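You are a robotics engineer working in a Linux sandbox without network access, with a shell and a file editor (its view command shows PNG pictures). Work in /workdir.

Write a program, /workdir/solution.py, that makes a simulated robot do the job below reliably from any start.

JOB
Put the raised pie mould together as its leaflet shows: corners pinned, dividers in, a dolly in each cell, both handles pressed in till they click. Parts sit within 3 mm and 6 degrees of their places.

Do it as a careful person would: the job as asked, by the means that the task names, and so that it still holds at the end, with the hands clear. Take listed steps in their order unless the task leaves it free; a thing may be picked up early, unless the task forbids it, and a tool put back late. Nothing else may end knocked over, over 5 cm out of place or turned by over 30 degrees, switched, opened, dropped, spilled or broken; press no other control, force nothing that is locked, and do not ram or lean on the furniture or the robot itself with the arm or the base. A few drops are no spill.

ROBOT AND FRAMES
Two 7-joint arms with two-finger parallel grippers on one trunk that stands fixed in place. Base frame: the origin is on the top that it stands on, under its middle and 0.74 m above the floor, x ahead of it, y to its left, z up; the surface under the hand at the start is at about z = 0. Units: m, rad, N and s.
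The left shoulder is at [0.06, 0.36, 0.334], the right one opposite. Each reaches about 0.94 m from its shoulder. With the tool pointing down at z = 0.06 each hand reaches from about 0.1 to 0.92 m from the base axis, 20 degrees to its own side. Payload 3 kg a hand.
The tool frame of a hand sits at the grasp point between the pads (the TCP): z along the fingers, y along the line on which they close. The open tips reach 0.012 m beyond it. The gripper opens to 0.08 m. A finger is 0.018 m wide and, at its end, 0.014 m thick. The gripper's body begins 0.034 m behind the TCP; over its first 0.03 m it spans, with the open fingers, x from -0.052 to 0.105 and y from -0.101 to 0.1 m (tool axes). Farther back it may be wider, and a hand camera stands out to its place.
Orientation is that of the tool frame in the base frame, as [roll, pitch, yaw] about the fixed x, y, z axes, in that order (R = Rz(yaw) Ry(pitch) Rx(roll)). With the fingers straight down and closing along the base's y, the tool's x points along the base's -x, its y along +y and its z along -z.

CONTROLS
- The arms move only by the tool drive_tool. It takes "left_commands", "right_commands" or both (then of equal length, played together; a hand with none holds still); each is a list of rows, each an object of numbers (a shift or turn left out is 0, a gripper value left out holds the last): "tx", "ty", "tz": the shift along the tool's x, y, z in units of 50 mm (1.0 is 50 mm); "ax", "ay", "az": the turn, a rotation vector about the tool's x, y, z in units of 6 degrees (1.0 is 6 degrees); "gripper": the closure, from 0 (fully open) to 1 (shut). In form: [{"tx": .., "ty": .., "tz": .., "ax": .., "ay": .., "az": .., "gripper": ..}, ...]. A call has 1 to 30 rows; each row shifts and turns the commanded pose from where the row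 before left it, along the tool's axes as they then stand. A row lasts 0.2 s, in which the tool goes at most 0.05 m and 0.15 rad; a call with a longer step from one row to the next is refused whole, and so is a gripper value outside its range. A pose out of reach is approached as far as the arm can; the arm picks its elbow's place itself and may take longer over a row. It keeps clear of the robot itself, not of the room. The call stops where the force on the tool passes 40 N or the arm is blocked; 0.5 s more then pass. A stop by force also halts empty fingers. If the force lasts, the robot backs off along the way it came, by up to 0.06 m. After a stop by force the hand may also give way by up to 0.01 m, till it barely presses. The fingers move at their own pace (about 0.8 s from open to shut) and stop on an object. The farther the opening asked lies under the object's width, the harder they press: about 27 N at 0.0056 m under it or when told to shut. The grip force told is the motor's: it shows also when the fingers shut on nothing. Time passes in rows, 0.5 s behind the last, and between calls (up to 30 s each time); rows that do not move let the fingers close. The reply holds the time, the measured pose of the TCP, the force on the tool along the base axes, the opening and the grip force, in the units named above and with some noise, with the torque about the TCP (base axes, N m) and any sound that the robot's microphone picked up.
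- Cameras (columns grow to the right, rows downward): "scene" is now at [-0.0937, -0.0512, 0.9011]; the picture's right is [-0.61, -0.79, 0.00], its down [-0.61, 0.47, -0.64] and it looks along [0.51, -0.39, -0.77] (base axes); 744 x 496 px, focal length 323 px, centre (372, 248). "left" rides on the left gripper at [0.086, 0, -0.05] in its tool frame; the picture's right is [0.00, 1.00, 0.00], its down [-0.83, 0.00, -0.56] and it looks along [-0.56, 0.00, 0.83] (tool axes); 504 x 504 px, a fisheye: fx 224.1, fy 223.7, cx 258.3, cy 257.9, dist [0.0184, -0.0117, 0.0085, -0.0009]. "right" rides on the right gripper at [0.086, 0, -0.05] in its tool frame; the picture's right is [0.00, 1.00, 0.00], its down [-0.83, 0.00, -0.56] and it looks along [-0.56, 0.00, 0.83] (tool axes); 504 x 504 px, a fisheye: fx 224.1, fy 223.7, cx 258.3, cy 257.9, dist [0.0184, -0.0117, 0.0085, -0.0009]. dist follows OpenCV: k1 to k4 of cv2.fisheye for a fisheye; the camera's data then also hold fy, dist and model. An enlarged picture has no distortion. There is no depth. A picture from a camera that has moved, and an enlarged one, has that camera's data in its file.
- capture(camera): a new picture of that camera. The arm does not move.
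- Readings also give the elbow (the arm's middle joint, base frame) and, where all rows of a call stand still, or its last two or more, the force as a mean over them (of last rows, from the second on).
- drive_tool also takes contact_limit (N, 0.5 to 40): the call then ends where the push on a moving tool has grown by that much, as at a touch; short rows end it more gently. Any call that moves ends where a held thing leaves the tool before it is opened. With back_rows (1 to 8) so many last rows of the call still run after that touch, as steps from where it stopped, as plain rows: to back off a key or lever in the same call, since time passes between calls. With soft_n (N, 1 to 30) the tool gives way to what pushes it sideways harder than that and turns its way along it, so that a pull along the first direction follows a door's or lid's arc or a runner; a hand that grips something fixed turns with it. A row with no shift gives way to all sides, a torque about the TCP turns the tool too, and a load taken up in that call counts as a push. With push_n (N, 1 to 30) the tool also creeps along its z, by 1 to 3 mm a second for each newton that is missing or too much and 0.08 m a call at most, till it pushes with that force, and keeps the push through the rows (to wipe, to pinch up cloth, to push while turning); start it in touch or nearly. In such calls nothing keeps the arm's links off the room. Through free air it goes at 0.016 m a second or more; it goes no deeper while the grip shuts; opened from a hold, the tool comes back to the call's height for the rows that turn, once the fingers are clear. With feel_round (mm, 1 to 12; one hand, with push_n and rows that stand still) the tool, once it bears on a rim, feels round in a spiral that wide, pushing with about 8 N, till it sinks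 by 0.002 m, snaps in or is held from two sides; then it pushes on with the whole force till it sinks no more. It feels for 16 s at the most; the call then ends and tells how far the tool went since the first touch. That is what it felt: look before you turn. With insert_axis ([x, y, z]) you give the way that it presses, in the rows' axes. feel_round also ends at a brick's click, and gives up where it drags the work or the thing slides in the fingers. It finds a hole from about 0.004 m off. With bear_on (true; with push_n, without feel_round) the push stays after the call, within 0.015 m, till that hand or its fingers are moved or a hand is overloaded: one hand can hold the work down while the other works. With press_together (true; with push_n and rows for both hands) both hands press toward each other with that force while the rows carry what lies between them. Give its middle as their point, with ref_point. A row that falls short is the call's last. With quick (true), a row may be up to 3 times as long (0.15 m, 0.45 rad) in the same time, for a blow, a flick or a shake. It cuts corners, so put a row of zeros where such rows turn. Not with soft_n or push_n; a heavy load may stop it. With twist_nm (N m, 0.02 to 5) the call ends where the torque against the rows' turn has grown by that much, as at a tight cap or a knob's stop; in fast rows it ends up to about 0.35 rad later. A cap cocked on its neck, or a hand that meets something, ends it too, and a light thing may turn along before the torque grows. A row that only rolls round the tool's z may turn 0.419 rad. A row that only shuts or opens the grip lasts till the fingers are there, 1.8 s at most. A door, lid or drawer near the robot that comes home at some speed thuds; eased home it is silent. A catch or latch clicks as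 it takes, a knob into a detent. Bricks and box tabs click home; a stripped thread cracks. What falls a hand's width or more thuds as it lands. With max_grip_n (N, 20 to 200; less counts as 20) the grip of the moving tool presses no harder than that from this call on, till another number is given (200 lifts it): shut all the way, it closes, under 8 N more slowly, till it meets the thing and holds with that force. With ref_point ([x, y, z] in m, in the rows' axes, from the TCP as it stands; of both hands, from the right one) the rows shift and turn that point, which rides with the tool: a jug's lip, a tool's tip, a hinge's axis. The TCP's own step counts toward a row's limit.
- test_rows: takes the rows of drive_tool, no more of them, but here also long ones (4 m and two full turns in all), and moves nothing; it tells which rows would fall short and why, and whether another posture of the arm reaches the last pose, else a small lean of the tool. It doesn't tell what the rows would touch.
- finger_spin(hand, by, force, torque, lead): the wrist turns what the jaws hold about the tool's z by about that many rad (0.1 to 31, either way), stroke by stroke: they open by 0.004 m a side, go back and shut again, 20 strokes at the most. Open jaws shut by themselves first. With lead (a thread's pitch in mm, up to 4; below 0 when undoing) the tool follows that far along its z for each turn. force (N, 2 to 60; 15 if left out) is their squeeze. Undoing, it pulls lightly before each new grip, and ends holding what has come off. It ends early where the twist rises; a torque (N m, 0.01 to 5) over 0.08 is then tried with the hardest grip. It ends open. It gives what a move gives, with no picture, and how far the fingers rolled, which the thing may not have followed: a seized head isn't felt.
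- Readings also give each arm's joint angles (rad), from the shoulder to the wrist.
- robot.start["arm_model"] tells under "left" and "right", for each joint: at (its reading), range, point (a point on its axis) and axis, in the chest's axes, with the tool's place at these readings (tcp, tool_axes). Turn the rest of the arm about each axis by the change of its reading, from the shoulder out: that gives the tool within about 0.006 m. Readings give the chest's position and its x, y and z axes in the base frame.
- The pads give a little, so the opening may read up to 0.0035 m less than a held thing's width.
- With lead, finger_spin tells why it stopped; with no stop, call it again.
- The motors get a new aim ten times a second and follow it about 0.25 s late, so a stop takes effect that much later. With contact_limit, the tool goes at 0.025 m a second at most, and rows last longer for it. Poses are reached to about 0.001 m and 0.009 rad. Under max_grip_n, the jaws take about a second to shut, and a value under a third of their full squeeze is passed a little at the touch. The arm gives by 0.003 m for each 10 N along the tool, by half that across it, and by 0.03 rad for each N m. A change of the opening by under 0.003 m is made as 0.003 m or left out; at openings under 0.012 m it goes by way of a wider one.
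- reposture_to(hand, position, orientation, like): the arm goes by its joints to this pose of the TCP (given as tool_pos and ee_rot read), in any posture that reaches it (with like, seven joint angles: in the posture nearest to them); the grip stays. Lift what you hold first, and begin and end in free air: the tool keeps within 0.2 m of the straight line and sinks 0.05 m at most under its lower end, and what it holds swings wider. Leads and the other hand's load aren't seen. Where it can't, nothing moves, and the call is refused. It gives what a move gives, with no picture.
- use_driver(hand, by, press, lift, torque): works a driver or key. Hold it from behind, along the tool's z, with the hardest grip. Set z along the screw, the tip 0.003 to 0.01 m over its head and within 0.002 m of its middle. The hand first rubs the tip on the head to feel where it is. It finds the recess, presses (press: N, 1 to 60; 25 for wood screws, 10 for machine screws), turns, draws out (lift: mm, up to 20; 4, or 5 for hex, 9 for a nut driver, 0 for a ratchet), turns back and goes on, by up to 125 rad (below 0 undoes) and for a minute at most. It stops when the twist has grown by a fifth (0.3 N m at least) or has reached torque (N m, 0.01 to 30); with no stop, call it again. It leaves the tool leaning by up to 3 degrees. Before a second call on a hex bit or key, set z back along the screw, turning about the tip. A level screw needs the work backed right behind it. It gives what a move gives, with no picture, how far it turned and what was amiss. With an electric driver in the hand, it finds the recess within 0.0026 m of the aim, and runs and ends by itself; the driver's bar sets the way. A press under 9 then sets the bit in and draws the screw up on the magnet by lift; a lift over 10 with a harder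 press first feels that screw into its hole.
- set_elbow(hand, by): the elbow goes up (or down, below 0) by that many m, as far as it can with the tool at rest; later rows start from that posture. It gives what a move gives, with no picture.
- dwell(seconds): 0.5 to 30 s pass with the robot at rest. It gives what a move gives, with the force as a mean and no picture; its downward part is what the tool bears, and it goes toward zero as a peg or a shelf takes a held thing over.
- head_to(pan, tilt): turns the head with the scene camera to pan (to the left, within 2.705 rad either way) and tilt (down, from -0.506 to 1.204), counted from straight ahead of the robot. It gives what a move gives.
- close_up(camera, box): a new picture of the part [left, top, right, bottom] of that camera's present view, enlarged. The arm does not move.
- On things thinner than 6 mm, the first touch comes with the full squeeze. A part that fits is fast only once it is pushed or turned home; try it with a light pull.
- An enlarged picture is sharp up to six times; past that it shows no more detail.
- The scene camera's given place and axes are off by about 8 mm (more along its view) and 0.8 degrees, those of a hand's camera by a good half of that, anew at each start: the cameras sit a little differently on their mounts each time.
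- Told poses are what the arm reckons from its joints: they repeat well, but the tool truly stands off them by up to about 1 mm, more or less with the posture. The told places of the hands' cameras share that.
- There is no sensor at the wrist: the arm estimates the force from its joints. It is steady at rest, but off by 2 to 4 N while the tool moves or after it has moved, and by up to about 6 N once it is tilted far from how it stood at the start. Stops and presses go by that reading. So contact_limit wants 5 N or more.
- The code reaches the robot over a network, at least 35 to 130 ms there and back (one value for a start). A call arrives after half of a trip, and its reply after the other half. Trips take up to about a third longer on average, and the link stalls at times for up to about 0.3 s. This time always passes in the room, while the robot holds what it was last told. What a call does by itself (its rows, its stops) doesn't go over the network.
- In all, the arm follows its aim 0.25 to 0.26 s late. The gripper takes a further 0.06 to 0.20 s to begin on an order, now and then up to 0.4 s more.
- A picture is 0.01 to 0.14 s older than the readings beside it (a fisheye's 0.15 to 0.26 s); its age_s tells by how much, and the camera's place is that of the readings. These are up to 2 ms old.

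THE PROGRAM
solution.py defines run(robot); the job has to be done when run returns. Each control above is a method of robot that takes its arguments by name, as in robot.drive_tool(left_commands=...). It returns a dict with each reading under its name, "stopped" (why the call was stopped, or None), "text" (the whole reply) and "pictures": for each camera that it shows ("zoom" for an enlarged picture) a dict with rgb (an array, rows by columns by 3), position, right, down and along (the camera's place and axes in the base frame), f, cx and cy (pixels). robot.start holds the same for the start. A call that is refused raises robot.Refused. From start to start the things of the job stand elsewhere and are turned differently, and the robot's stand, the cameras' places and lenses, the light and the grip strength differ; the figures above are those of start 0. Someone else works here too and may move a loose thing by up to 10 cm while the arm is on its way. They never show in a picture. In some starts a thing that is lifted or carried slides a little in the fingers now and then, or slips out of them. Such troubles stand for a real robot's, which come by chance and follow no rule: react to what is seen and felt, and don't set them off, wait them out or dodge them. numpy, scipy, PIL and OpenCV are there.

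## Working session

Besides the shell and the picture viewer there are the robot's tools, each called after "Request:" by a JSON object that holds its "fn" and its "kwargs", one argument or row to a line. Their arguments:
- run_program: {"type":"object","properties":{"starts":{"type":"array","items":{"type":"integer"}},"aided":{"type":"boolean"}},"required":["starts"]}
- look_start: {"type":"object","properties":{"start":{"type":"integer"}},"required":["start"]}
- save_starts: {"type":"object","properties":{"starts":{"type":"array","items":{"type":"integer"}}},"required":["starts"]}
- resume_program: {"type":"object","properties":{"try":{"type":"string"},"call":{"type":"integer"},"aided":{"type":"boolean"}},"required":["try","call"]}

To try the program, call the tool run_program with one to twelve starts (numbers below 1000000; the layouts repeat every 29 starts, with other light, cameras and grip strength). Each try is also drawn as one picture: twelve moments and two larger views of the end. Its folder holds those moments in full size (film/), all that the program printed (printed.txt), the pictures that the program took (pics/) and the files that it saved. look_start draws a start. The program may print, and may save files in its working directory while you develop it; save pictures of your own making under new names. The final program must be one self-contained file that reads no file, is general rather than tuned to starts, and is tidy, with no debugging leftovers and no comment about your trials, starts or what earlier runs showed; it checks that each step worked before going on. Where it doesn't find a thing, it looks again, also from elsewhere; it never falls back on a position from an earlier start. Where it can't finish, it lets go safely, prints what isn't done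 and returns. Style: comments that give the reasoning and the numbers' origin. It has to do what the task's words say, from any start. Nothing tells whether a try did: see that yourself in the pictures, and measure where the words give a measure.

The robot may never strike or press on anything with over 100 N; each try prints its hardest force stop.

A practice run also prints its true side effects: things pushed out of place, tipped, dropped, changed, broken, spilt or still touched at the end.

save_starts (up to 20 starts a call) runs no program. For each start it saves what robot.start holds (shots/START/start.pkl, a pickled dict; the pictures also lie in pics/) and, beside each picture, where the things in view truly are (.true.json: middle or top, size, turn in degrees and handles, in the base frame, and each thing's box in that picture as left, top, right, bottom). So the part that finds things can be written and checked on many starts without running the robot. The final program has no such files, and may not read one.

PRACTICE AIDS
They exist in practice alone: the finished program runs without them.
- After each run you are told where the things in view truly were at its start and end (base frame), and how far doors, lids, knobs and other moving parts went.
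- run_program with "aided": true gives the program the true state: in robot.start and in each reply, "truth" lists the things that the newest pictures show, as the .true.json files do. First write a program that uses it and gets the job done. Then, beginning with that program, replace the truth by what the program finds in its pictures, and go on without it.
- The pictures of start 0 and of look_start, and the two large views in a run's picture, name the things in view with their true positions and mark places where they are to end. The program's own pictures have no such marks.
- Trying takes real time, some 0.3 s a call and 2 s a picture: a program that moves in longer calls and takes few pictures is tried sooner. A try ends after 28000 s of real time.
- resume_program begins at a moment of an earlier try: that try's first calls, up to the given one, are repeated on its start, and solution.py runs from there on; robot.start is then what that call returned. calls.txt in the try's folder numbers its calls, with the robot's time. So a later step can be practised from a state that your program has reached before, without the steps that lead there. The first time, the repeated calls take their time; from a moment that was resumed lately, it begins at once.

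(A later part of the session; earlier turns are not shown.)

```bash
cd /workdir && cat src/h_robot.py src/f_arm.py
```

```text
# ----------------------------------------------------------------------- arm's drive

def told_camera(picture):
    T = pose(picture["position"])
    u, _, v = np.linalg.svd(np.stack([picture[k] for k in ("right", "down", "along")], 1))
    T[:3, :3] = u @ v
    return T


class Arm(Linkage):
    """One arm with its gripper and its camera."""

    def __init__(self, robot, name):
        super().__init__(name)
        self.robot, self.clicks, self.stop = robot, 0, ""
        self.read(robot.start)
        self.aim = self.tool  # rows count from the pose last commanded, not from the one reached
        self.over = None      # the pose from which the hand last came down
        self.lens = View(robot.start["pictures"][name], None)
        self.told_mount = inv(self.tool) @ told_camera(self.lens.data)
        self.mount, self.calibrated = self.told_mount, False

    @property
    def pose(self):
        """Lets the hand be the holder of a thing."""
        return self.tool

    def read(self, reply):
        position, angles, self.q, self.gap, self.force = (
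            np.array(reply[f"{self.name}_{key}"], float)
            for key in ("tool_pos", "ee_rot", "joint angles", "finger_gap", "wrist_force"))
        self.tool = pose(position, Rotation.from_euler("xyz", angles).as_rotvec())
        self.clicks += bool(re.search("heard:.*(snap|click)", reply["text"]))
        note('HEARD', re.search("heard:.*", reply["text"])[0], reply['time']) if 'heard:' in reply['text'] else 0
        _state['time'] = reply['time']  #dev

    def call(self, control, aim, **arguments):
        """Make one move; True unless something stopped it."""
        reply = control(**arguments)
        self.read(reply)
        self.other.gap = reply[f"{self.other.name}_finger_gap"]
        note('   stop at', (inv(aim) @ self.tool)[:3, 3] * 1000) if aim is not None and 'blocked' in (reply['stopped'] or '') else 0
        self.aim = self.tool if reply["stopped"] else aim
        self.stop = reply["stopped"] or ""
        note('FEEL', re.sub('(left|right)_.*|chest.*|head.*', '', reply['text']).replace('\n', ' '), self.force) if 'push_n' in arguments else 0
        note('STOP', reply['stopped'][:150], self.force, self.gap) if reply['stopped'] and 'as was asked' not in reply['stopped'] else 0
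        return not reply["stopped"]

    def drive(self, rows, aim, **options):
        return self.call(self.robot.drive_tool, aim, **{f"{self.name}_commands": rows}, **options)

    def line(self, *poses, step=0.02, tries=3, **options):
        """Go straight from pose to pose, by at most step metres a row; True unless stopped."""
        rows = []
        for before, T in zip((self.aim, *poses), poses):
            change = inv(before) @ T
            shift, turn = change[:3, 3], turn_of(change)
            count = min(int(max(norm(shift) / step, norm(turn) / 0.1)) + 1, 30 // len(poses))
            for i in range(count):
                row = np.r_[shift @ pose(turn=turn * i / count)[:3, :3] / 0.05, turn / np.radians(6)]
                rows.append(dict(zip(("tx", "ty", "tz", "ax", "ay", "az"), (row / count).tolist())))
        if self.drive(rows, poses[-1], **options):
            return True
        # Joints that stick in a slow move count as blocked.  Go on unless a limb is named:
        # what the hand meets is felt as a force.
        stalled = re.search(r"blocked(;| \(hand on)", self.stop) and norm(self.force) < 5
        if stalled and "contact_limit" in options and tries > 1:
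            return self.line(poses[-1], step=step, tries=tries - 1, **options)
        return False

    def feel_in(self, force):
        """Press straight down and feel round by 3 mm for an opening; True if the tool sank in."""
        before = self.tool
        stopped = not self.drive([{"tz": 0.0}] * 2, None, push_n=force, feel_round=3,
                                 insert_axis=(-self.tool[2, :3]).tolist())
        self.aim = self.tool
        if not stopped:  # only a stop makes the commanded pose known again
            self.line(raised(self.aim, -0.012), step=0.002, contact_limit=6)
        return before[2, 3] - self.tool[2, 3] > 0.002

    def open_to(self, gap):
        self.drive([{"gripper": float(np.clip(1 - gap / 0.08, 0, 1))}], self.aim)

    def go(self, q, splits=3):
        """Go to a posture by the joints; False if the arm chose another one for that pose.

        A move that swings too wide or too low for one call is halved.  So is one that the
        robot refuses, as it does where the way leads through a singular posture.
        """
        frames = self.chain(np.linspace(self.q, q, 9))
        T, way = frames[-1, 8], frames[:, 8, :3, 3]
        swing = norm(way - np.linspace(way[0], way[-1], 9)).max()
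        sag = way[[0, -1], 2].min() - way[:, 2].min()
        free = None
        if swing < 0.17 and sag < 0.035:  # the task allows 0.2 and 0.05 m
            with contextlib.suppress(self.robot.Refused):
                angles = Rotation.from_matrix(T[:3, :3]).as_euler("xyz")
                free = self.call(self.robot.reposture_to, T, hand=self.name, like=q.tolist(),
                                 position=T[:3, 3].tolist(), orientation=angles.tolist())
            note('refused', self.q, q) if free is None else 0
        if free is None and splits:
            return self.go((self.q + q) / 2, splits - 1) and self.go(q, splits - 1)
        if free is None:  # so short a piece is as good as straight
            free = self.line(T)
        if not free:
            self.shunned.append(q)
            raise Trouble("the arm was stopped on its way")
        off = norm(self.balls(self.chain(self.q)) - self.balls(frames[-1])).max()
        note('off posture', self.q - q, off) if off > .015 else 0
        return off < 0.03

    def look(self, at=None):
        """A picture of the hand camera: all of it, or enlarged round the given points."""
        if at is None:
            picture = self.robot.capture(camera=self.name)["pictures"][self.name]
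        else:
            uv = self.lens.pixels(apply(inv(self.tool @ self.mount), at))
            # The palm fills the picture from row 430 down.
            low, high = np.clip(uv.min(0) - 15, 40, 350), np.clip(uv.max(0) + 15, 120, (464, 425))
            if max(high - low) > 330:  # an enlargement that wide is coarser than the fisheye
                return self.look()
            reply = self.robot.close_up(camera=self.name, box=np.r_[low, high].round().tolist())
            picture = reply["pictures"]["zoom"]
        camera = told_camera(picture) @ inv(self.told_mount) @ self.mount
        view = View(picture, camera, hand_shapes(self.gap, inv(self.mount))[:3]
                    + hand_shapes(self.other.gap, inv(camera) @ self.other.tool))
        keep(self, view)
        return view

    def calibrate(self):
        """Find where the camera truly sits from its pictures of the hand; True if that worked."""
        views = []
        for gap in (0.08, 0.04):
            self.open_to(gap)
            views.append((self.look(), draw_hand_edges(self.gap)))
        fingers = apply(self.tool, np.array([(0, -0.03, 0.02), (0, 0.03, -0.03)]))
        views.append((self.look(fingers), views[-1][1]))
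        mount = self.told_mount
        for spread in ((5, 5, 8, 8, 8, 8), (1, 1, 2, 8, 8, 8)):  # the task's figures, in mm and mrad
            fit = Fit([(view, edges, lambda x: inv(mount @ moved(x)), []) for view, edges in views],
                      np.array(spread) * 0.001)
            mount = mount @ moved(fit.x)
            note('calibrate', (fit.x * 1000).round(1), fit.support)
        if fit.support > SURE:
            self.mount, self.calibrated = mount, True
        return self.calibrated

# ------------------------------------------------------------------- arm's geometry
# The right arm of robot.start["arm_model"], as Denavit-Hartenberg rows (a, d, sin alpha).

FOOT = flat(0.06, -0.36, 0.001)
ROWS = ((0, 0.333, 0), (0, 0, -1), (0, 0.316, 1), (0.0825, 0, 1),
        (-0.0825, 0.384, -1), (0, 0, 1), (0.088, 0, 1))
TOOL = flat(z=0.207)
SIGN, ZERO = np.array([1, 1, 1, -1, 1, -1, 1]), np.array([0, 0, 0, 0, 0, PI, PI])
LOW = np.array([-2.862, -1.727, -2.862, 0.105, -2.862, -0.575, -3.647])
HIGH = np.array([2.862, 1.727, 2.862, 3.036, 2.862, 3.124, 2.076])
JOINT_ROOM = 0.03
REST = np.array([0, -0.5, 0, 1.85, 0, 1.8, 0])  # hand 0.6 m up, above the other arm's work

# Its outline as chains of balls: (joint frame, radius, from, to, how many), in mm.
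LIMBS = ((0, 75, (-80, 35, 30), (-80, -35, 30), 2), (0, 76, (0, 0, 20), (0, 0, 50), 2),
         (0, 64, (0, 0, 90), (0, 0, 120), 2),
         (1, 60, (0, 0, -180), (0, 0, -150), 2), (1, 60, (0, 0, -120), (0, -80, 0), 5),
         (2, 60, (0, 0, -40), (0, 0, 40), 3), (2, 60, (0, 0, 80), (0, -120, 0), 5),
         (2, 60, (0, -170, 0), (0, -170, 0), 1), (3, 60, (0, 0, -90), (82, 55, 0), 4),
         (4, 60, (0, 0, 0), (0, 0, 0), 1), (4, 60, (0, 0, 55), (-82, 80, 0), 4),
         (5, 58, (0, 0, -260), (0, 35, -180), 3), (5, 42, (0, 75, -140), (0, 90, -50), 4),
         (5, 55, (0, 75, 0), (0, 10, 0), 3), (6, 52, (44, 0, 0), (44, 0, 0), 1),
         (7, 50, (0, 0, -20), (0, 0, 85), 4))
BALL_FRAME = np.concatenate([[frame] * n for frame, _, _, _, n in LIMBS])
BALL_RADIUS = np.concatenate([[radius] * n for _, radius, _, _, n in LIMBS]) * MM
BALL_MIDDLE = np.concatenate([np.linspace(a, b, n) for _, _, a, b, n in LIMBS]) * MM


def link(i, angle):
    a, d, sin_alpha = ROWS[i]
    c, s = np.cos(angle), np.sin(angle)
    T = np.tile(flat(z=d), np.shape(angle) + (1, 1))
    T[..., 0, 0], T[..., 0, 1], T[..., 1, 0], T[..., 1, 1] = c, -s, s, c
    return pose((a, 0, 0), (sin_alpha * PI / 2, 0, 0)) @ T


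def joint_room(q):
    return np.minimum(q - LOW, HIGH - q).min(-1)


class Linkage:
    """Kinematics of one arm; the left one is the mirror image of the right."""

    def __init__(self, name):
        self.name = name
        self.side = np.array([1, 1 if name == "right" else -1, 1])
        self.mirror = np.outer([*self.side, 1], [*self.side, 1])
        self.q, self.gap, self.other = REST, 0.08, None
        self.shunned = []  # postures in which the arm did not do as it was told

    def chain(self, q):
        """Frames of the foot, the seven joints and the tool, for one posture or many."""
        angle = np.asarray(q) * SIGN + ZERO
        frames = [np.tile(FOOT, angle.shape[:-1] + (1, 1))]
        for i in range(7):
            frames.append(frames[-1] @ link(i, angle[..., i]))
        return np.stack(frames + [frames[-1] @ TOOL], -3) * self.mirror

    def beside(self, q, gap):
        """A stand-in for this arm, for whom the other one has another posture and opening."""
        arm, other = copy.copy(self), copy.copy(self.other)
        arm.other, other.q, other.gap = other, q, gap
        return arm

    def balls(self, frames):
        at = frames[..., BALL_FRAME, :, :]
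        return (at[..., :3, :3] @ (BALL_MIDDLE * self.side)[..., None])[..., 0] + at[..., :3, 3]

    def postures(self, T, count=130):
        """Postures that put the tool at T: closed form for each of many angles of joint 7."""
        T = T * self.mirror
        t7 = np.tile(np.linspace(LOW[6], HIGH[6], count) + PI, 4)
        wrist_over, shoulder = np.repeat([0, 0, 1, 1], count), np.repeat([1, -1, 1, -1], count)
        R6 = T[:3, :3] @ link(6, t7)[:, :3, :3].swapaxes(1, 2)
        wrist = (T @ inv(TOOL))[:3, 3] - ROWS[6][0] * R6[:, :, 0]
        v = np.einsum("nij,ni->nj", R6, raised(FOOT, ROWS[0][1])[:3, 3] - wrist)
        upper, crank, fore = ROWS[2][1], ROWS[3][0], ROWS[4][1]
        l1, l2 = np.hypot(upper, crank), np.hypot(fore, crank)
        with np.errstate(invalid="ignore"):  # out of reach gives NaN, which fails the last test
            t4 = np.arccos((l1 ** 2 + l2 ** 2 - norm(v) ** 2) / (2 * l1 * l2))
            t4 -= PI + np.arctan2(crank, upper) + np.arctan2(crank, fore)
            a = crank - crank * np.cos(t4) - upper * np.sin(t4)
            b = crank * np.sin(t4) - upper * np.cos(t4) - fore
            t5 = np.arcsin(v[:, 2] / a)
            t5 = np.where(wrist_over, PI - t5, t5)
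            t6 = np.arctan2(b, a * np.cos(t5)) - np.arctan2(v[:, 1], v[:, 0])
            R3 = R6 @ (link(3, t4) @ link(4, t5) @ link(5, t6))[:, :3, :3].swapaxes(1, 2)
            t2 = shoulder * np.arccos(np.clip(R3[:, 2, 2], -1, 1))
            t1 = np.arctan2(shoulder * R3[:, 1, 2], shoulder * R3[:, 0, 2])
            t3 = np.arctan2(shoulder * R3[:, 2, 1], -shoulder * R3[:, 2, 0])
            q = (np.stack([t1, t2, t3, t4, t5, t6, t7], 1) - ZERO) * SIGN
            q = wrap(q - (LOW + HIGH) / 2) + (LOW + HIGH) / 2
            return q[joint_room(q) > JOINT_ROOM]

    def follow(self, q, T):
        """Postures after a short straight move to T by least joint motion, as drive_tool goes."""
        for _ in range(3):
            F = self.chain(q) * self.mirror
            axes, tool, goal = F[:, 1:8, :3, 2] * SIGN[:, None], F[:, 8], T * self.mirror
            J = np.concatenate([np.cross(axes, tool[:, None, :3, 3] - F[:, 1:8, :3, 3]), axes], 2)
            turn = np.cross(tool[:, :3, :3], goal[None, :3, :3], axis=1).sum(2) / 2
            miss = np.concatenate([goal[:3, 3] - tool[:, :3, 3], turn], 1)[..., None]
            q = q + (J @ np.linalg.solve(J.swapaxes(1, 2) @ J + 1e-6 * np.eye(6), miss))[..., 0]
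        return q


# ------------------------------------------------------------------------ free room

class Boxes:
    """Boxes with their middles, axes and half sizes."""

    def __init__(self, middle, axes, half):
        self.middle, self.axes, self.half = middle, axes, half

    @staticmethod
    def of(items):
        rows = [(apply(T, (low + high) / 2), T[:3, :3], (high - low) / 2)
                for shape, T in items for low, high in shape.boxes]
        return Boxes(*map(np.array, zip(*rows)))

    def to_points(self, points):
        """Distance from each point to the nearest box."""
        local = points @ np.hstack(self.axes) - (self.middle[:, None] @ self.axes).ravel()
        beyond = np.maximum(abs(local) - self.half.ravel(), 0) ** 2
        return np.sqrt((beyond[..., 0::3] + beyond[..., 1::3] + beyond[..., 2::3]).min(-1))

    def lowest(self, poses):
        """Height of the lowest corner, for each pose of these boxes."""
        up = poses[:, 2, :3]
        reach = (abs(up @ self.axes) * self.half[:, None]).sum(2)
        return (self.middle @ up.T - reach).min(0) + poses[:, 2, 3]

    def to_boxes(self, other, poses, enough=0.04):
        """For each pose of the other boxes, a lower bound on their distance from these."""
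        middle = other.middle @ poses[:, :3, :3].swapaxes(1, 2) + poses[:, None, :3, 3]
        local = middle @ np.hstack(self.axes) - (self.middle[:, None] @ self.axes).ravel()
        local = local.reshape(*middle.shape[:2], -1, 3)
        rough = norm(np.maximum(abs(local) - self.half, 0)) - norm(other.half)[:, None]
        n, i, j = np.nonzero(rough < enough)
        R = self.axes[j].swapaxes(1, 2) @ poses[n, :3, :3] @ other.axes[i]
        d, mine, theirs = local[n, i, j], self.half[j], other.half[i]
        gap_a = abs(d) - mine - (abs(R) @ theirs[..., None])[..., 0]
        gap_b = abs(d[:, None] @ R)[:, 0] - theirs - (mine[:, None] @ abs(R))[:, 0]
        out = np.full(len(poses), enough)
        np.minimum.at(out, n, np.maximum(norm(np.maximum(gap_a, 0)), norm(np.maximum(gap_b, 0))))
        return out


def hand_shapes(gap, tool=np.eye(4)):
    fingers = [(FINGER, tool @ flat(yaw=k * PI) @ flat(y=gap / 2)) for k in (0, 1)]
    return fingers + [(PALM, tool), (CAMERA, tool)]


@functools.cache
def hand_boxes(gap):
    return Boxes.of(hand_shapes(gap))


class Room:
    """How much free room an arm has among the things, with an opening and perhaps a load."""

    def __init__(self, scene, arm, gap, without=None, load=None):
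        self.arm = arm
        fixed, sheet, wedge = Shape(), Shape(), Shape()
        fixed.block((-2000, 2000), (-2000, scene.side / MM - 15), (0, 2000))  # side wall
        fixed.block((scene.back / MM, 2000), (-2000, 2000), (0, 2000))        # back wall
        fixed.block((-110, 80), (-28, 28), (0, 102))                          # camera mast
        fixed.block((-120, 0), (-18, 18), (0, 1000))
        fixed.block((100, 700), (scene.left / MM, 900), (0, 50))              # the other kit
        sheet.block((-210, 210), (0, 327), (-60, 2))
        wedge.block((-210, 210), (95, 190), (0, 133))
        resting = arm.other.chain(arm.other.q)
        self.other = arm.other.balls(resting)
        large = [(fixed, np.eye(4))] + hand_shapes(arm.other.gap, resting[8])
        small = [(TABLE, np.eye(4))]
        for thing in scene.present():
            if thing.shape is LEAFLET:
                large += [(wedge, thing.pose), (sheet, thing.pose @ pose(turn=(LEAFLET_SLOPE, 0, 0)))]
            elif without is None or without not in (thing, thing.holder):
                small.append((thing.shape, thing.pose))
        self.large, self.small = Boxes.of(large), Boxes.of(small)
        self.hand = Boxes.of(hand_shapes(gap) + ([load] if load else []))
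        self.body = Boxes.of(hand_shapes(gap)[2:])

    def for_hand(self, tools):
        """Room round the hand; less is counted near the large things, which are known roughly."""
        return np.minimum(self.large.to_boxes(self.hand, tools, 0.044) - 0.004,
                          self.small.to_boxes(self.hand, tools))

    def for_arm(self, frames):
        """Room between the arm and the things, the other arm, itself and its own hand."""
        balls, r = self.arm.balls(frames), BALL_RADIUS
        trunk, moving = BALL_FRAME <= 2, BALL_FRAME > 0
        wrist, before_wrist = slice(-12, None), slice(0, -9)
        room = (self.large.to_points(balls[:, moving]) - r[moving]).min(1)
        n, k = np.nonzero((balls[..., 2] - r < 0.15) & ~trunk)
        np.minimum.at(room, n, self.small.to_points(balls[n, k]) - r[k])
        itself = norm(balls[:, wrist, None] - balls[:, None, trunk]) - r[trunk] - r[wrist, None]
        other = cdist(balls[:, ~trunk].reshape(-1, 3), self.other) - r
        other = other.min(1).reshape(len(balls), -1) - r[~trunk]
        both = np.concatenate([balls[:, before_wrist], self.other + 0 * balls], 1)
        both = (both - frames[:, 8, None, :3, 3]) @ frames[:, 8, :3, :3]
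        # The drive stops by itself where palm or camera come within 35 mm of the robot.
        hand = np.minimum(self.hand.to_points(both), self.body.to_points(both) - 0.024)
        hand = hand - np.r_[r[before_wrist], r]
        return np.min([room, itself.min((1, 2)), other.min(1), hand.min(1)], 0)
```

```bash
cd /workdir && cat src/g_plan.py src/a_head.py
```

```text
# -------------------------------------------------------------------------- planning

ARM_ROOM = 0.014   # the balls stand for the arm to within about 6 mm
HAND_ROOM = 0.002  # straight above a measured part the hand keeps its line to 1 mm
LIFT = 0.13        # takes a part well over the tallest thing, a dolly in its cell (103 mm)

# Leans of the hand, best first.  A slight one shows the camera a part's lower end, a strong
# one reaches nearer to the arm's foot or keeps the hand off a wall.
LEANS = (0.2, 0.1, 0.0, 0.3, -0.1, 0.45, -0.2, 0.6, -0.35, 0.8, -0.5, 1.0, -0.7, 1.15, 1.3)


def strain(room, q):
    """How unwelcome postures are: near a joint's end or near anything; inf if too near."""
    free, joints = room.for_arm(room.arm.chain(q)), joint_room(q)
    cost = (np.maximum(0.06 - free, 0) / 0.03) ** 2 + (np.maximum(0.3 - joints, 0) / 0.2) ** 2
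    for posture in room.arm.shunned:
        cost += 5 * (abs(q - posture).max(1) < 0.4)
    return np.where((free > ARM_ROOM) & (joints > JOINT_ROOM), cost, np.inf)


def backed(T, by):
    """A tool pose drawn back: straight up, or as steeply as slanting pads allow."""
    closing = T[:3, 1]
    return pose(by * unit(Z - closing * closing[2] * (abs(closing[2]) > 0.15))) @ T


def drawn(T, by):
    """A tool pose drawn back along the fingers."""
    return T @ flat(z=-by)


def descents(room, T, least, back=backed):
    """Postures, at least `least` back from T, from which the tool goes straight to it."""
    found = [np.zeros((0, 8))]
    free = room.for_hand(np.array([back(T, z) for z in np.linspace(0, LIFT, 16)])).min()
    q = room.arm.postures(T) if free > HAND_ROOM else []
    cost = np.zeros(len(q))
    for z in np.linspace(0, LIFT, 5):
        if not len(q):
            break
        before, q = q, room.arm.follow(q, back(T, z))
        # Near a singular posture the elbow swings far, or flips, in a short move of the tool.
        swing = abs(q - before).max(1) / 0.4
        flip = 0.45 / np.hypot(np.sin(q[:, 1]), np.cos(q[:, 2]))
        cost = np.maximum(cost, strain(room, q) + swing ** 4 + flip ** 4)
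        q, cost = q[cost < 9], cost[cost < 9]
        if z >= least:
            found.append(np.c_[q, cost + 10 * (LIFT - z) + (0.002 / free) ** 2])
    found = np.vstack(found)
    return found[:, :7], found[:, 7]


@functools.cache
def grips(kind):
    """(cost, tool on the part, width between the pads) of every grip, the handiest first."""
    part, body = Boxes.of([(kind.shape, np.eye(4))]), Boxes.of(hand_shapes(0)[2:])
    found = []
    for (rank, lean), hold in itertools.product(enumerate(LEANS), kind.holds):
        corner = 10.3 * np.cos(lean) + 8.9 * abs(np.sin(lean))  # of a fingertip, below the TCP
        hand = (pose((hold.shift * MM, 0, 0), (hold.slant, 0, 0))
                @ in_mm(0, 0, corner - (4 if hold.slant else 0)) @ hand_down(0, lean))
        for yaw in np.arange(0, 360, 22.5 if hold.heading is None else 180) + (hold.heading or 0):
            grip = in_mm(0, 0, hold.floor, yaw) @ hand
            if part.to_boxes(body, grip[None])[0] > 0.004:
                cost = 0.15 * (rank + hold.floor - kind.holds[0].floor)
                cost += hold.cost + 0.1 * abs(hold.shift) + 3 * abs(hold.slant)
                found.append((cost, grip, hold.width * MM))
    return sorted(found, key=lambda row: row[0])


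TAKE_PLAY, PUT_PLAY = 0.010, 0.007  # opening beyond the part's width


def fingertip(T):
    """Middle of the lower edge of the shut fingertips."""
    return min(apply(T, np.array([(-9, 0, 11.5), (9, 0, 11.5)]) * MM), key=lambda P: P[2])


def early(kind, grip):
    """How far above its place a part is let go because the fingers are in its way."""
    return max(kind.sunk + 0.0015 - fingertip(grip)[2], 0)


class Way:
    """One end of a transfer: descents of the hand round a part, worked out once each."""

    def __init__(self, scene, arm, part, play, least):
        self.room = functools.cache(lambda width: Room(scene, arm, width + play, without=part))
        self.least, self.known = least, {}

    def __call__(self, T, width):
        key = width, *T.round(4).ravel()
            self.known[key] = descents(self.room(width), T, self.least)


def way_to_take(scene, arm, part):
    return Way(scene, arm, part, TAKE_PLAY, 0.05)


def way_to_put(scene, arm, part):
    return Way(scene, arm, part, PUT_PLAY, part.kind.gates[0] + 0.02)


# grip: the tool on the part.  place: the part on its new holder (None: the table).  over_part and
# over_place: postures straight above the two.  pinch: the grip is only fit to pass the part on.
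Plan = collections.namedtuple("Plan", "cost part grip width over_part holder place over_place pinch",
                              defaults=(None, None, None, False))


def plan_transfer(scene, arm, part, holder, places):
    """The best grip and postures to take a part to one of some places, or None."""
    kind, best = part.kind, None
    taking, putting = way_to_take(scene, arm, part), way_to_put(scene, arm, part)
    held = part.holder is arm
    places = [place @ turn for place in places for turn in kind.symmetries()]
    for extra, grip, width in [(0, inv(part.local), part.width)] if held else grips(kind):
        if best and best.cost < extra + 0.6:
            continue
        take, take_cost = (arm.q[None], np.zeros(1)) if held else taking(part.pose @ grip, width)
        above = early(kind, grip)
        for place in places if len(take) else ():
            put, put_cost = putting(raised(pose_of(holder) @ place @ grip, above), width)
            if len(put):
                travel = abs(take - arm.q).max(1)[:, None] + 2 * abs(take[:, None] - put).max(2)
                cost = take_cost[:, None] + 1.5 * put_cost + 0.15 * travel + extra
                i, j = np.unravel_index(cost.argmin(), cost.shape)
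                if not best or cost[i, j] < best.cost:
                    best = Plan(cost[i, j], part, grip, width, take[i], holder, place, put[j])
    return best


def plan_press(scene, arm, part):
    """A posture from which the shut fingertips go straight down onto a part's top."""
    room = Room(scene, arm, 0, without=part)
    top = apply(part.pose, part.shape.bounds()[1] * [0, 0, 1])
    for lean, yaw in itertools.product(LEANS, yaw_of(part.pose) + np.arange(8) * PI / 4):
        T = hand_down(yaw, lean)
        q, cost = descents(room, pose(top - fingertip(T)) @ T, 0.05)
        if len(q):
            return q[cost.argmin()]
    raise Trouble(f"the hand has no way to press on the {part.name}")


def floor_room(scene, thing, poses):
    """Free table round a thing if it stood at each of the poses."""
    ends = Shape()
    ends.block((-2000, 2000), (-2000, scene.side / MM), (0, 50))
    ends.block((-2000, 2000), (scene.left / MM, 2000), (0, 50))
    ends.block((-2000, 0), (-2000, 2000), (0, 50))
    ends.block((0, 132), (-425, -295), (0, 50))  # the arm's foot
    others = [(other.shape, other.pose) for other in scene.present()
              if other is not thing and not other.holder]
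    body = Boxes.of([(thing.shape, np.eye(4))])
    return Boxes.of(others + [(ends, np.eye(4))]).to_boxes(body, np.array(poses))


def free_spots(scene, part):
    """(holder, pose on it) where a part can be set down for a while."""
    spots = scene.seats(part)
    if part.kind in (DOLLY, HANDLE):  # these stand on the bare table, best well off the foot
        ring = [on_table(FOOT) @ flat(yaw=yaw) @ flat(reach) for reach in (0.35, 0.3, 0.4, 0.25)
                for yaw in sorted(np.arange(-1.5, 1.5, 0.15), key=abs)]
        spots += [(None, T) for T, free in zip(ring, floor_room(scene, part, ring)) if free > 0.03]
    return spots[:12]


def plan_relay(scene, arm, part, places):
    """A transfer to a free spot from which another grip takes the part on to its place."""
    for holder, T in free_spots(scene, part):
        later, twin = scene.imagine()
        twin[part].put(pose_of(holder) @ T, None)
        if plan_transfer(later, arm, twin[part], later.base, places):
            plan = plan_transfer(scene, arm, part, holder, [T])
            if plan:
                return plan
    return None


def excess_strain(scene, arm, part, slots, place):
    """0 if a part goes from one of the slots to a place with ease, up to 30 if not at all."""
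    taking, putting, least = way_to_take(scene, arm, part), way_to_put(scene, arm, part), 30
    for extra, grip, width in grips(part.kind):
        if least <= max(extra - 3.5, 0):
            break
        cost = putting(place @ grip, width)[1].min(initial=99) + max(extra, 1.5) - 4
        if cost < least:
            direct = any(len(taking(slot @ grip, width)[1]) for slot in slots)
            least = min(least, cost + (0 if direct else 8 if part.kind is HANDLE else 20))
    return max(least, 0)


def hardship(scene, arm, T, enough=np.inf):
    """How hard the outer places still to be filled are to reach if the base stands at T."""
    later, total = scene.imagine()[0], 0
    later.base.put(T, None)
    for kind in ORDER:
        slots = [part.pose for part in later.loose(kind)]
        for part, place in zip(later.loose(kind), later.open_places(kind)):
            if kind in (SHORT, LONG, HANDLE) and total < enough:
                total += excess_strain(later, arm, part, slots, T @ place)
            part.put(T @ place, later.base)
    return total


def tow_path(start, change):
    return [start @ flat(*change * share) for share in np.linspace(0, 1, 7)[1:]]


def plan_tow(scene, arm, part):
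    """A grip on a part in the base to drag the base by, if that makes the rest easier."""
    base, best = scene.base, None
    steps = np.arange(-0.15, 0.151, 0.015)
    # A part at the base's end can only pull it lengthwise; a long wall is near its middle.
    sideways, turns = (steps, np.arange(-0.45, 0.46, 0.15)) if part.kind is LONG else ([0], [0])
    changes = np.array(list(itertools.product(steps, sideways, [0], turns)))
    ends = np.array([base.pose @ flat(*change) for change in changes])
    price = 4 + 40 * norm(changes[:, :2]) + 10 * abs(changes[:, 3])
    # A quick guess at the hardship, to pick the few moves that are worth working out.
    spots = (ends[:, None] @ np.array(HANDLE.places + LONG.places))[..., :2, 3]
    crowding = (np.maximum(0.215 - norm(spots - FOOT[:2, 3]), 0)
                + np.maximum(scene.side + 0.15 - spots[..., 1], 0)).sum(1)
    needed = min(floor_room(scene, base, [base.pose])[0], 0.008) - 0.001
    free = np.flatnonzero(floor_room(scene, base, ends) > needed)
    least = hardship(scene, arm, base.pose)
    for i in sorted(free, key=lambda i: price[i] + 300 * crowding[i])[:25]:
        path = tow_path(base.pose, changes[i])
        if price[i] < least and floor_room(scene, base, path).min() > needed:
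            cost = price[i] + hardship(scene, arm, ends[i], least - price[i])
            plan = cost < least and plan_drag(scene, arm, part, path)
            if plan:
                least, best = cost, plan
    note('tow', least, best and (inv(base.pose) @ best.place)[:2, 3], best and yaw_of(inv(base.pose) @ best.place))
    return best


def plan_drag(scene, arm, part, path):
    """The handiest grip on a part in the base with which the arm can follow the base's path."""
    taking, best = way_to_take(scene, arm, part), None
    for extra, grip, width in grips(part.kind):
        over, cost = taking(part.pose @ grip, width)
        room = Room(scene, arm, width + TAKE_PLAY, without=scene.base)
        tools = [T @ part.local @ grip for T in [scene.base.pose] + path]
        tools.append(backed(tools[-1], 0.05))
        if len(over) and room.for_hand(np.array(tools)).min() > 0.008:
            q = over
            for T in tools:
                q = arm.follow(q, T)
                cost = np.maximum(cost, strain(room, q))
            cost = cost + extra + 0.3 * abs(over - arm.q).max(1)
            if cost.min() < (best.cost if best else np.inf):
                best = Plan(cost.min(), part, grip, width, over[cost.argmin()], None, path[-1])
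    return best


def plan_move(scene, arm, parts):
    """A transfer of one of some like parts: to its place, or else to a spot on the way."""
    places = scene.open_places(parts[0].kind) if parts else []
    plans = itertools.chain(
        (plan_transfer(scene, arm, part, scene.base, [T]) for T in places for part in parts),
        (plan_relay(scene, arm, part, places) for part in parts))
    return next(filter(None, plans), None)


class Route:
    """Finds postures between which the arm can go by its joints without touching anything."""

    # Room for the arm, room for the hand, height of the hand's or the load's lowest corner.
    NEEDS = np.array([0.025, 0.02, 0.125])

    def __init__(self, room, start, goal):
        self.room, self.ends = room, np.array([start, goal])
        self.at_ends = self.margins(self.ends) - [0.002, 0.001, 0.004]

    def margins(self, q):
        frames = self.room.arm.chain(q)
        return np.c_[self.room.for_arm(frames), self.room.for_hand(frames[:, 8]),
                     self.room.hand.lowest(frames[:, 8])]

    def reach(self, a, b, ease):
        """Share of the line from a to b that is free; near a tight end less room has to do."""
        line = np.linspace(a, b, int(norm(b - a) / 0.04) + 3)
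        away = np.maximum(cdist(line, self.ends) - 0.05, 0)[..., None] * [0.03, 0.03, 0.1]
        needs = np.minimum(self.NEEDS * (1 - 0.4 * ease), (self.at_ends + away * (1 - ease)).min(1))
        for first in range(0, len(line), 24):
            piece = slice(first, first + 24)
            free = (self.margins(line[piece]) > needs[piece]).all(1)
            if not free.all():
                return max(first + free.argmin() - 1, 0) / len(line)
        return 1

    def find(self):
        """Grow a tree from each end towards random postures till they meet, then cut corners."""
        trees = [[[end]] for end in self.ends]
        for attempt in range(1500):
            ease, side = min(attempt / 600, 0.85), attempt % 2
            aim = self.ends[1]
            if attempt:
                about = self.ends[0] + RNG.random() * (self.ends[1] - self.ends[0])
                scatter = RNG.normal(size=7) * RNG.uniform(0.1, min(0.3 + attempt / 60, 1.5))
                aim = np.clip(about + scatter, LOW + 0.12, HIGH - 0.12)
            for tree in trees[side], trees[1 - side]:
                branch = tree[norm(np.array([b[-1] for b in tree]) - aim).argmin()]
                share = self.reach(branch[-1], aim, ease)
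                if share == 0:
                    break
                aim = aim if share == 1 else branch[-1] + 0.8 * share * (aim - branch[-1])
                tree.append(branch + [aim])
            if share == 1:
                note('route', attempt)
                return self.shortened(trees[0][-1] + trees[1][-1][-2::-1], ease)
        raise Trouble("the arm has no free way")

    def shortened(self, path, ease):
        """Leave out the postures that are not needed and pull the others in."""
        def free(*postures):
            return all(self.reach(a, b, ease) == 1 for a, b in zip(postures, postures[1:]))

        out, i = path[:1], 0
        while i < len(path) - 1:
            i = next(j for j in range(len(path) - 1, i, -1) if j == i + 1 or free(path[i], path[j]))
            out.append(path[i])
        for joints, i in itertools.product([1, *np.eye(7)] * 2, range(1, len(out) - 1)):
            nearer = out[i] + 0.5 * joints * ((out[i - 1] + out[i + 1]) / 2 - out[i])
            if free(out[i - 1], nearer, out[i + 1]):
                out[i] = nearer
        return out[1:]
"""Put the raised pie mould together in the order of its leaflet.

The hand camera finds and measures every thing by fitting its drawn edges to the
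pictures.  A small planner picks a grasp and an arm posture for each part, because the
kit lies close to the arm's own foot and to a wall.  Lengths are in metres, except in
the drawings of the parts, which are in millimetres.
"""
import collections
import contextlib
import copy
import functools
import itertools
import re

import cv2
import numpy as np
from scipy.linalg import eigvalsh
from scipy.ndimage import gaussian_filter, map_coordinates, maximum_filter1d
from scipy.spatial import ConvexHull
from scipy.spatial.distance import cdist
from scipy.spatial.transform import Rotation

MM = 0.001
PI = np.pi
X, Y, Z = np.eye(3)
RNG = np.random.default_rng(0)


class Trouble(Exception):
    """A step did not work; the text says what was seen or felt."""


# ----------------------------------------------------------------------------- poses

def pose(shift=(0, 0, 0), turn=(0, 0, 0)):
    """4 x 4 pose from a shift and a rotation vector."""
    T = np.eye(4)
    T[:3, :3] = cv2.Rodrigues(np.array(turn, float))[0]
    T[:3, 3] = shift
    return T


def flat(x=0.0, y=0.0, z=0.0, yaw=0.0):
    return pose((x, y, z), (0, 0, yaw))


def moved(x):
    return pose(x[:3], x[3:6])


def inv(T):
    out = np.eye(4)
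    out[:3, :3] = T[:3, :3].T
    out[:3, 3] = -T[:3, :3].T @ T[:3, 3]
    return out


def apply(T, points):
    return points @ T[:3, :3].T + T[:3, 3]


def raised(T, by):
    return flat(z=by) @ T


def turn_of(T):
    return Rotation.from_matrix(T[:3, :3]).as_rotvec()


def yaw_of(T):
    return np.arctan2(T[1, 0], T[0, 0])


def tilt_of(T):
    return np.arccos(np.clip(T[2, 2], -1, 1))


def upright(T, height=0.0):
    """The pose without its tilt; the point at that height on its axis stays put."""
    return flat(*(T @ flat(z=height))[:3, 3], yaw_of(T)) @ flat(z=-height)


def on_table(T):
    return flat(*T[:2, 3], 0, yaw_of(T))


def norm(v):
    return np.sqrt((np.asarray(v) ** 2).sum(-1))


def unit(v):
    return v / np.maximum(norm(v), 1e-12)[..., None]


def apart(A, B):
    return norm(A[:3, 3] - B[:3, 3])


def wrap(angle, period=2 * PI):
    return (angle + period / 2) % period - period / 2


def hand_down(yaw, lean=0.0):
    """Tool pointing down with its camera side heading to yaw; lean > 0 lifts the camera."""
    return flat(yaw=yaw) @ pose(turn=(PI, 0, 0)) @ pose(turn=(0, lean, 0))
```

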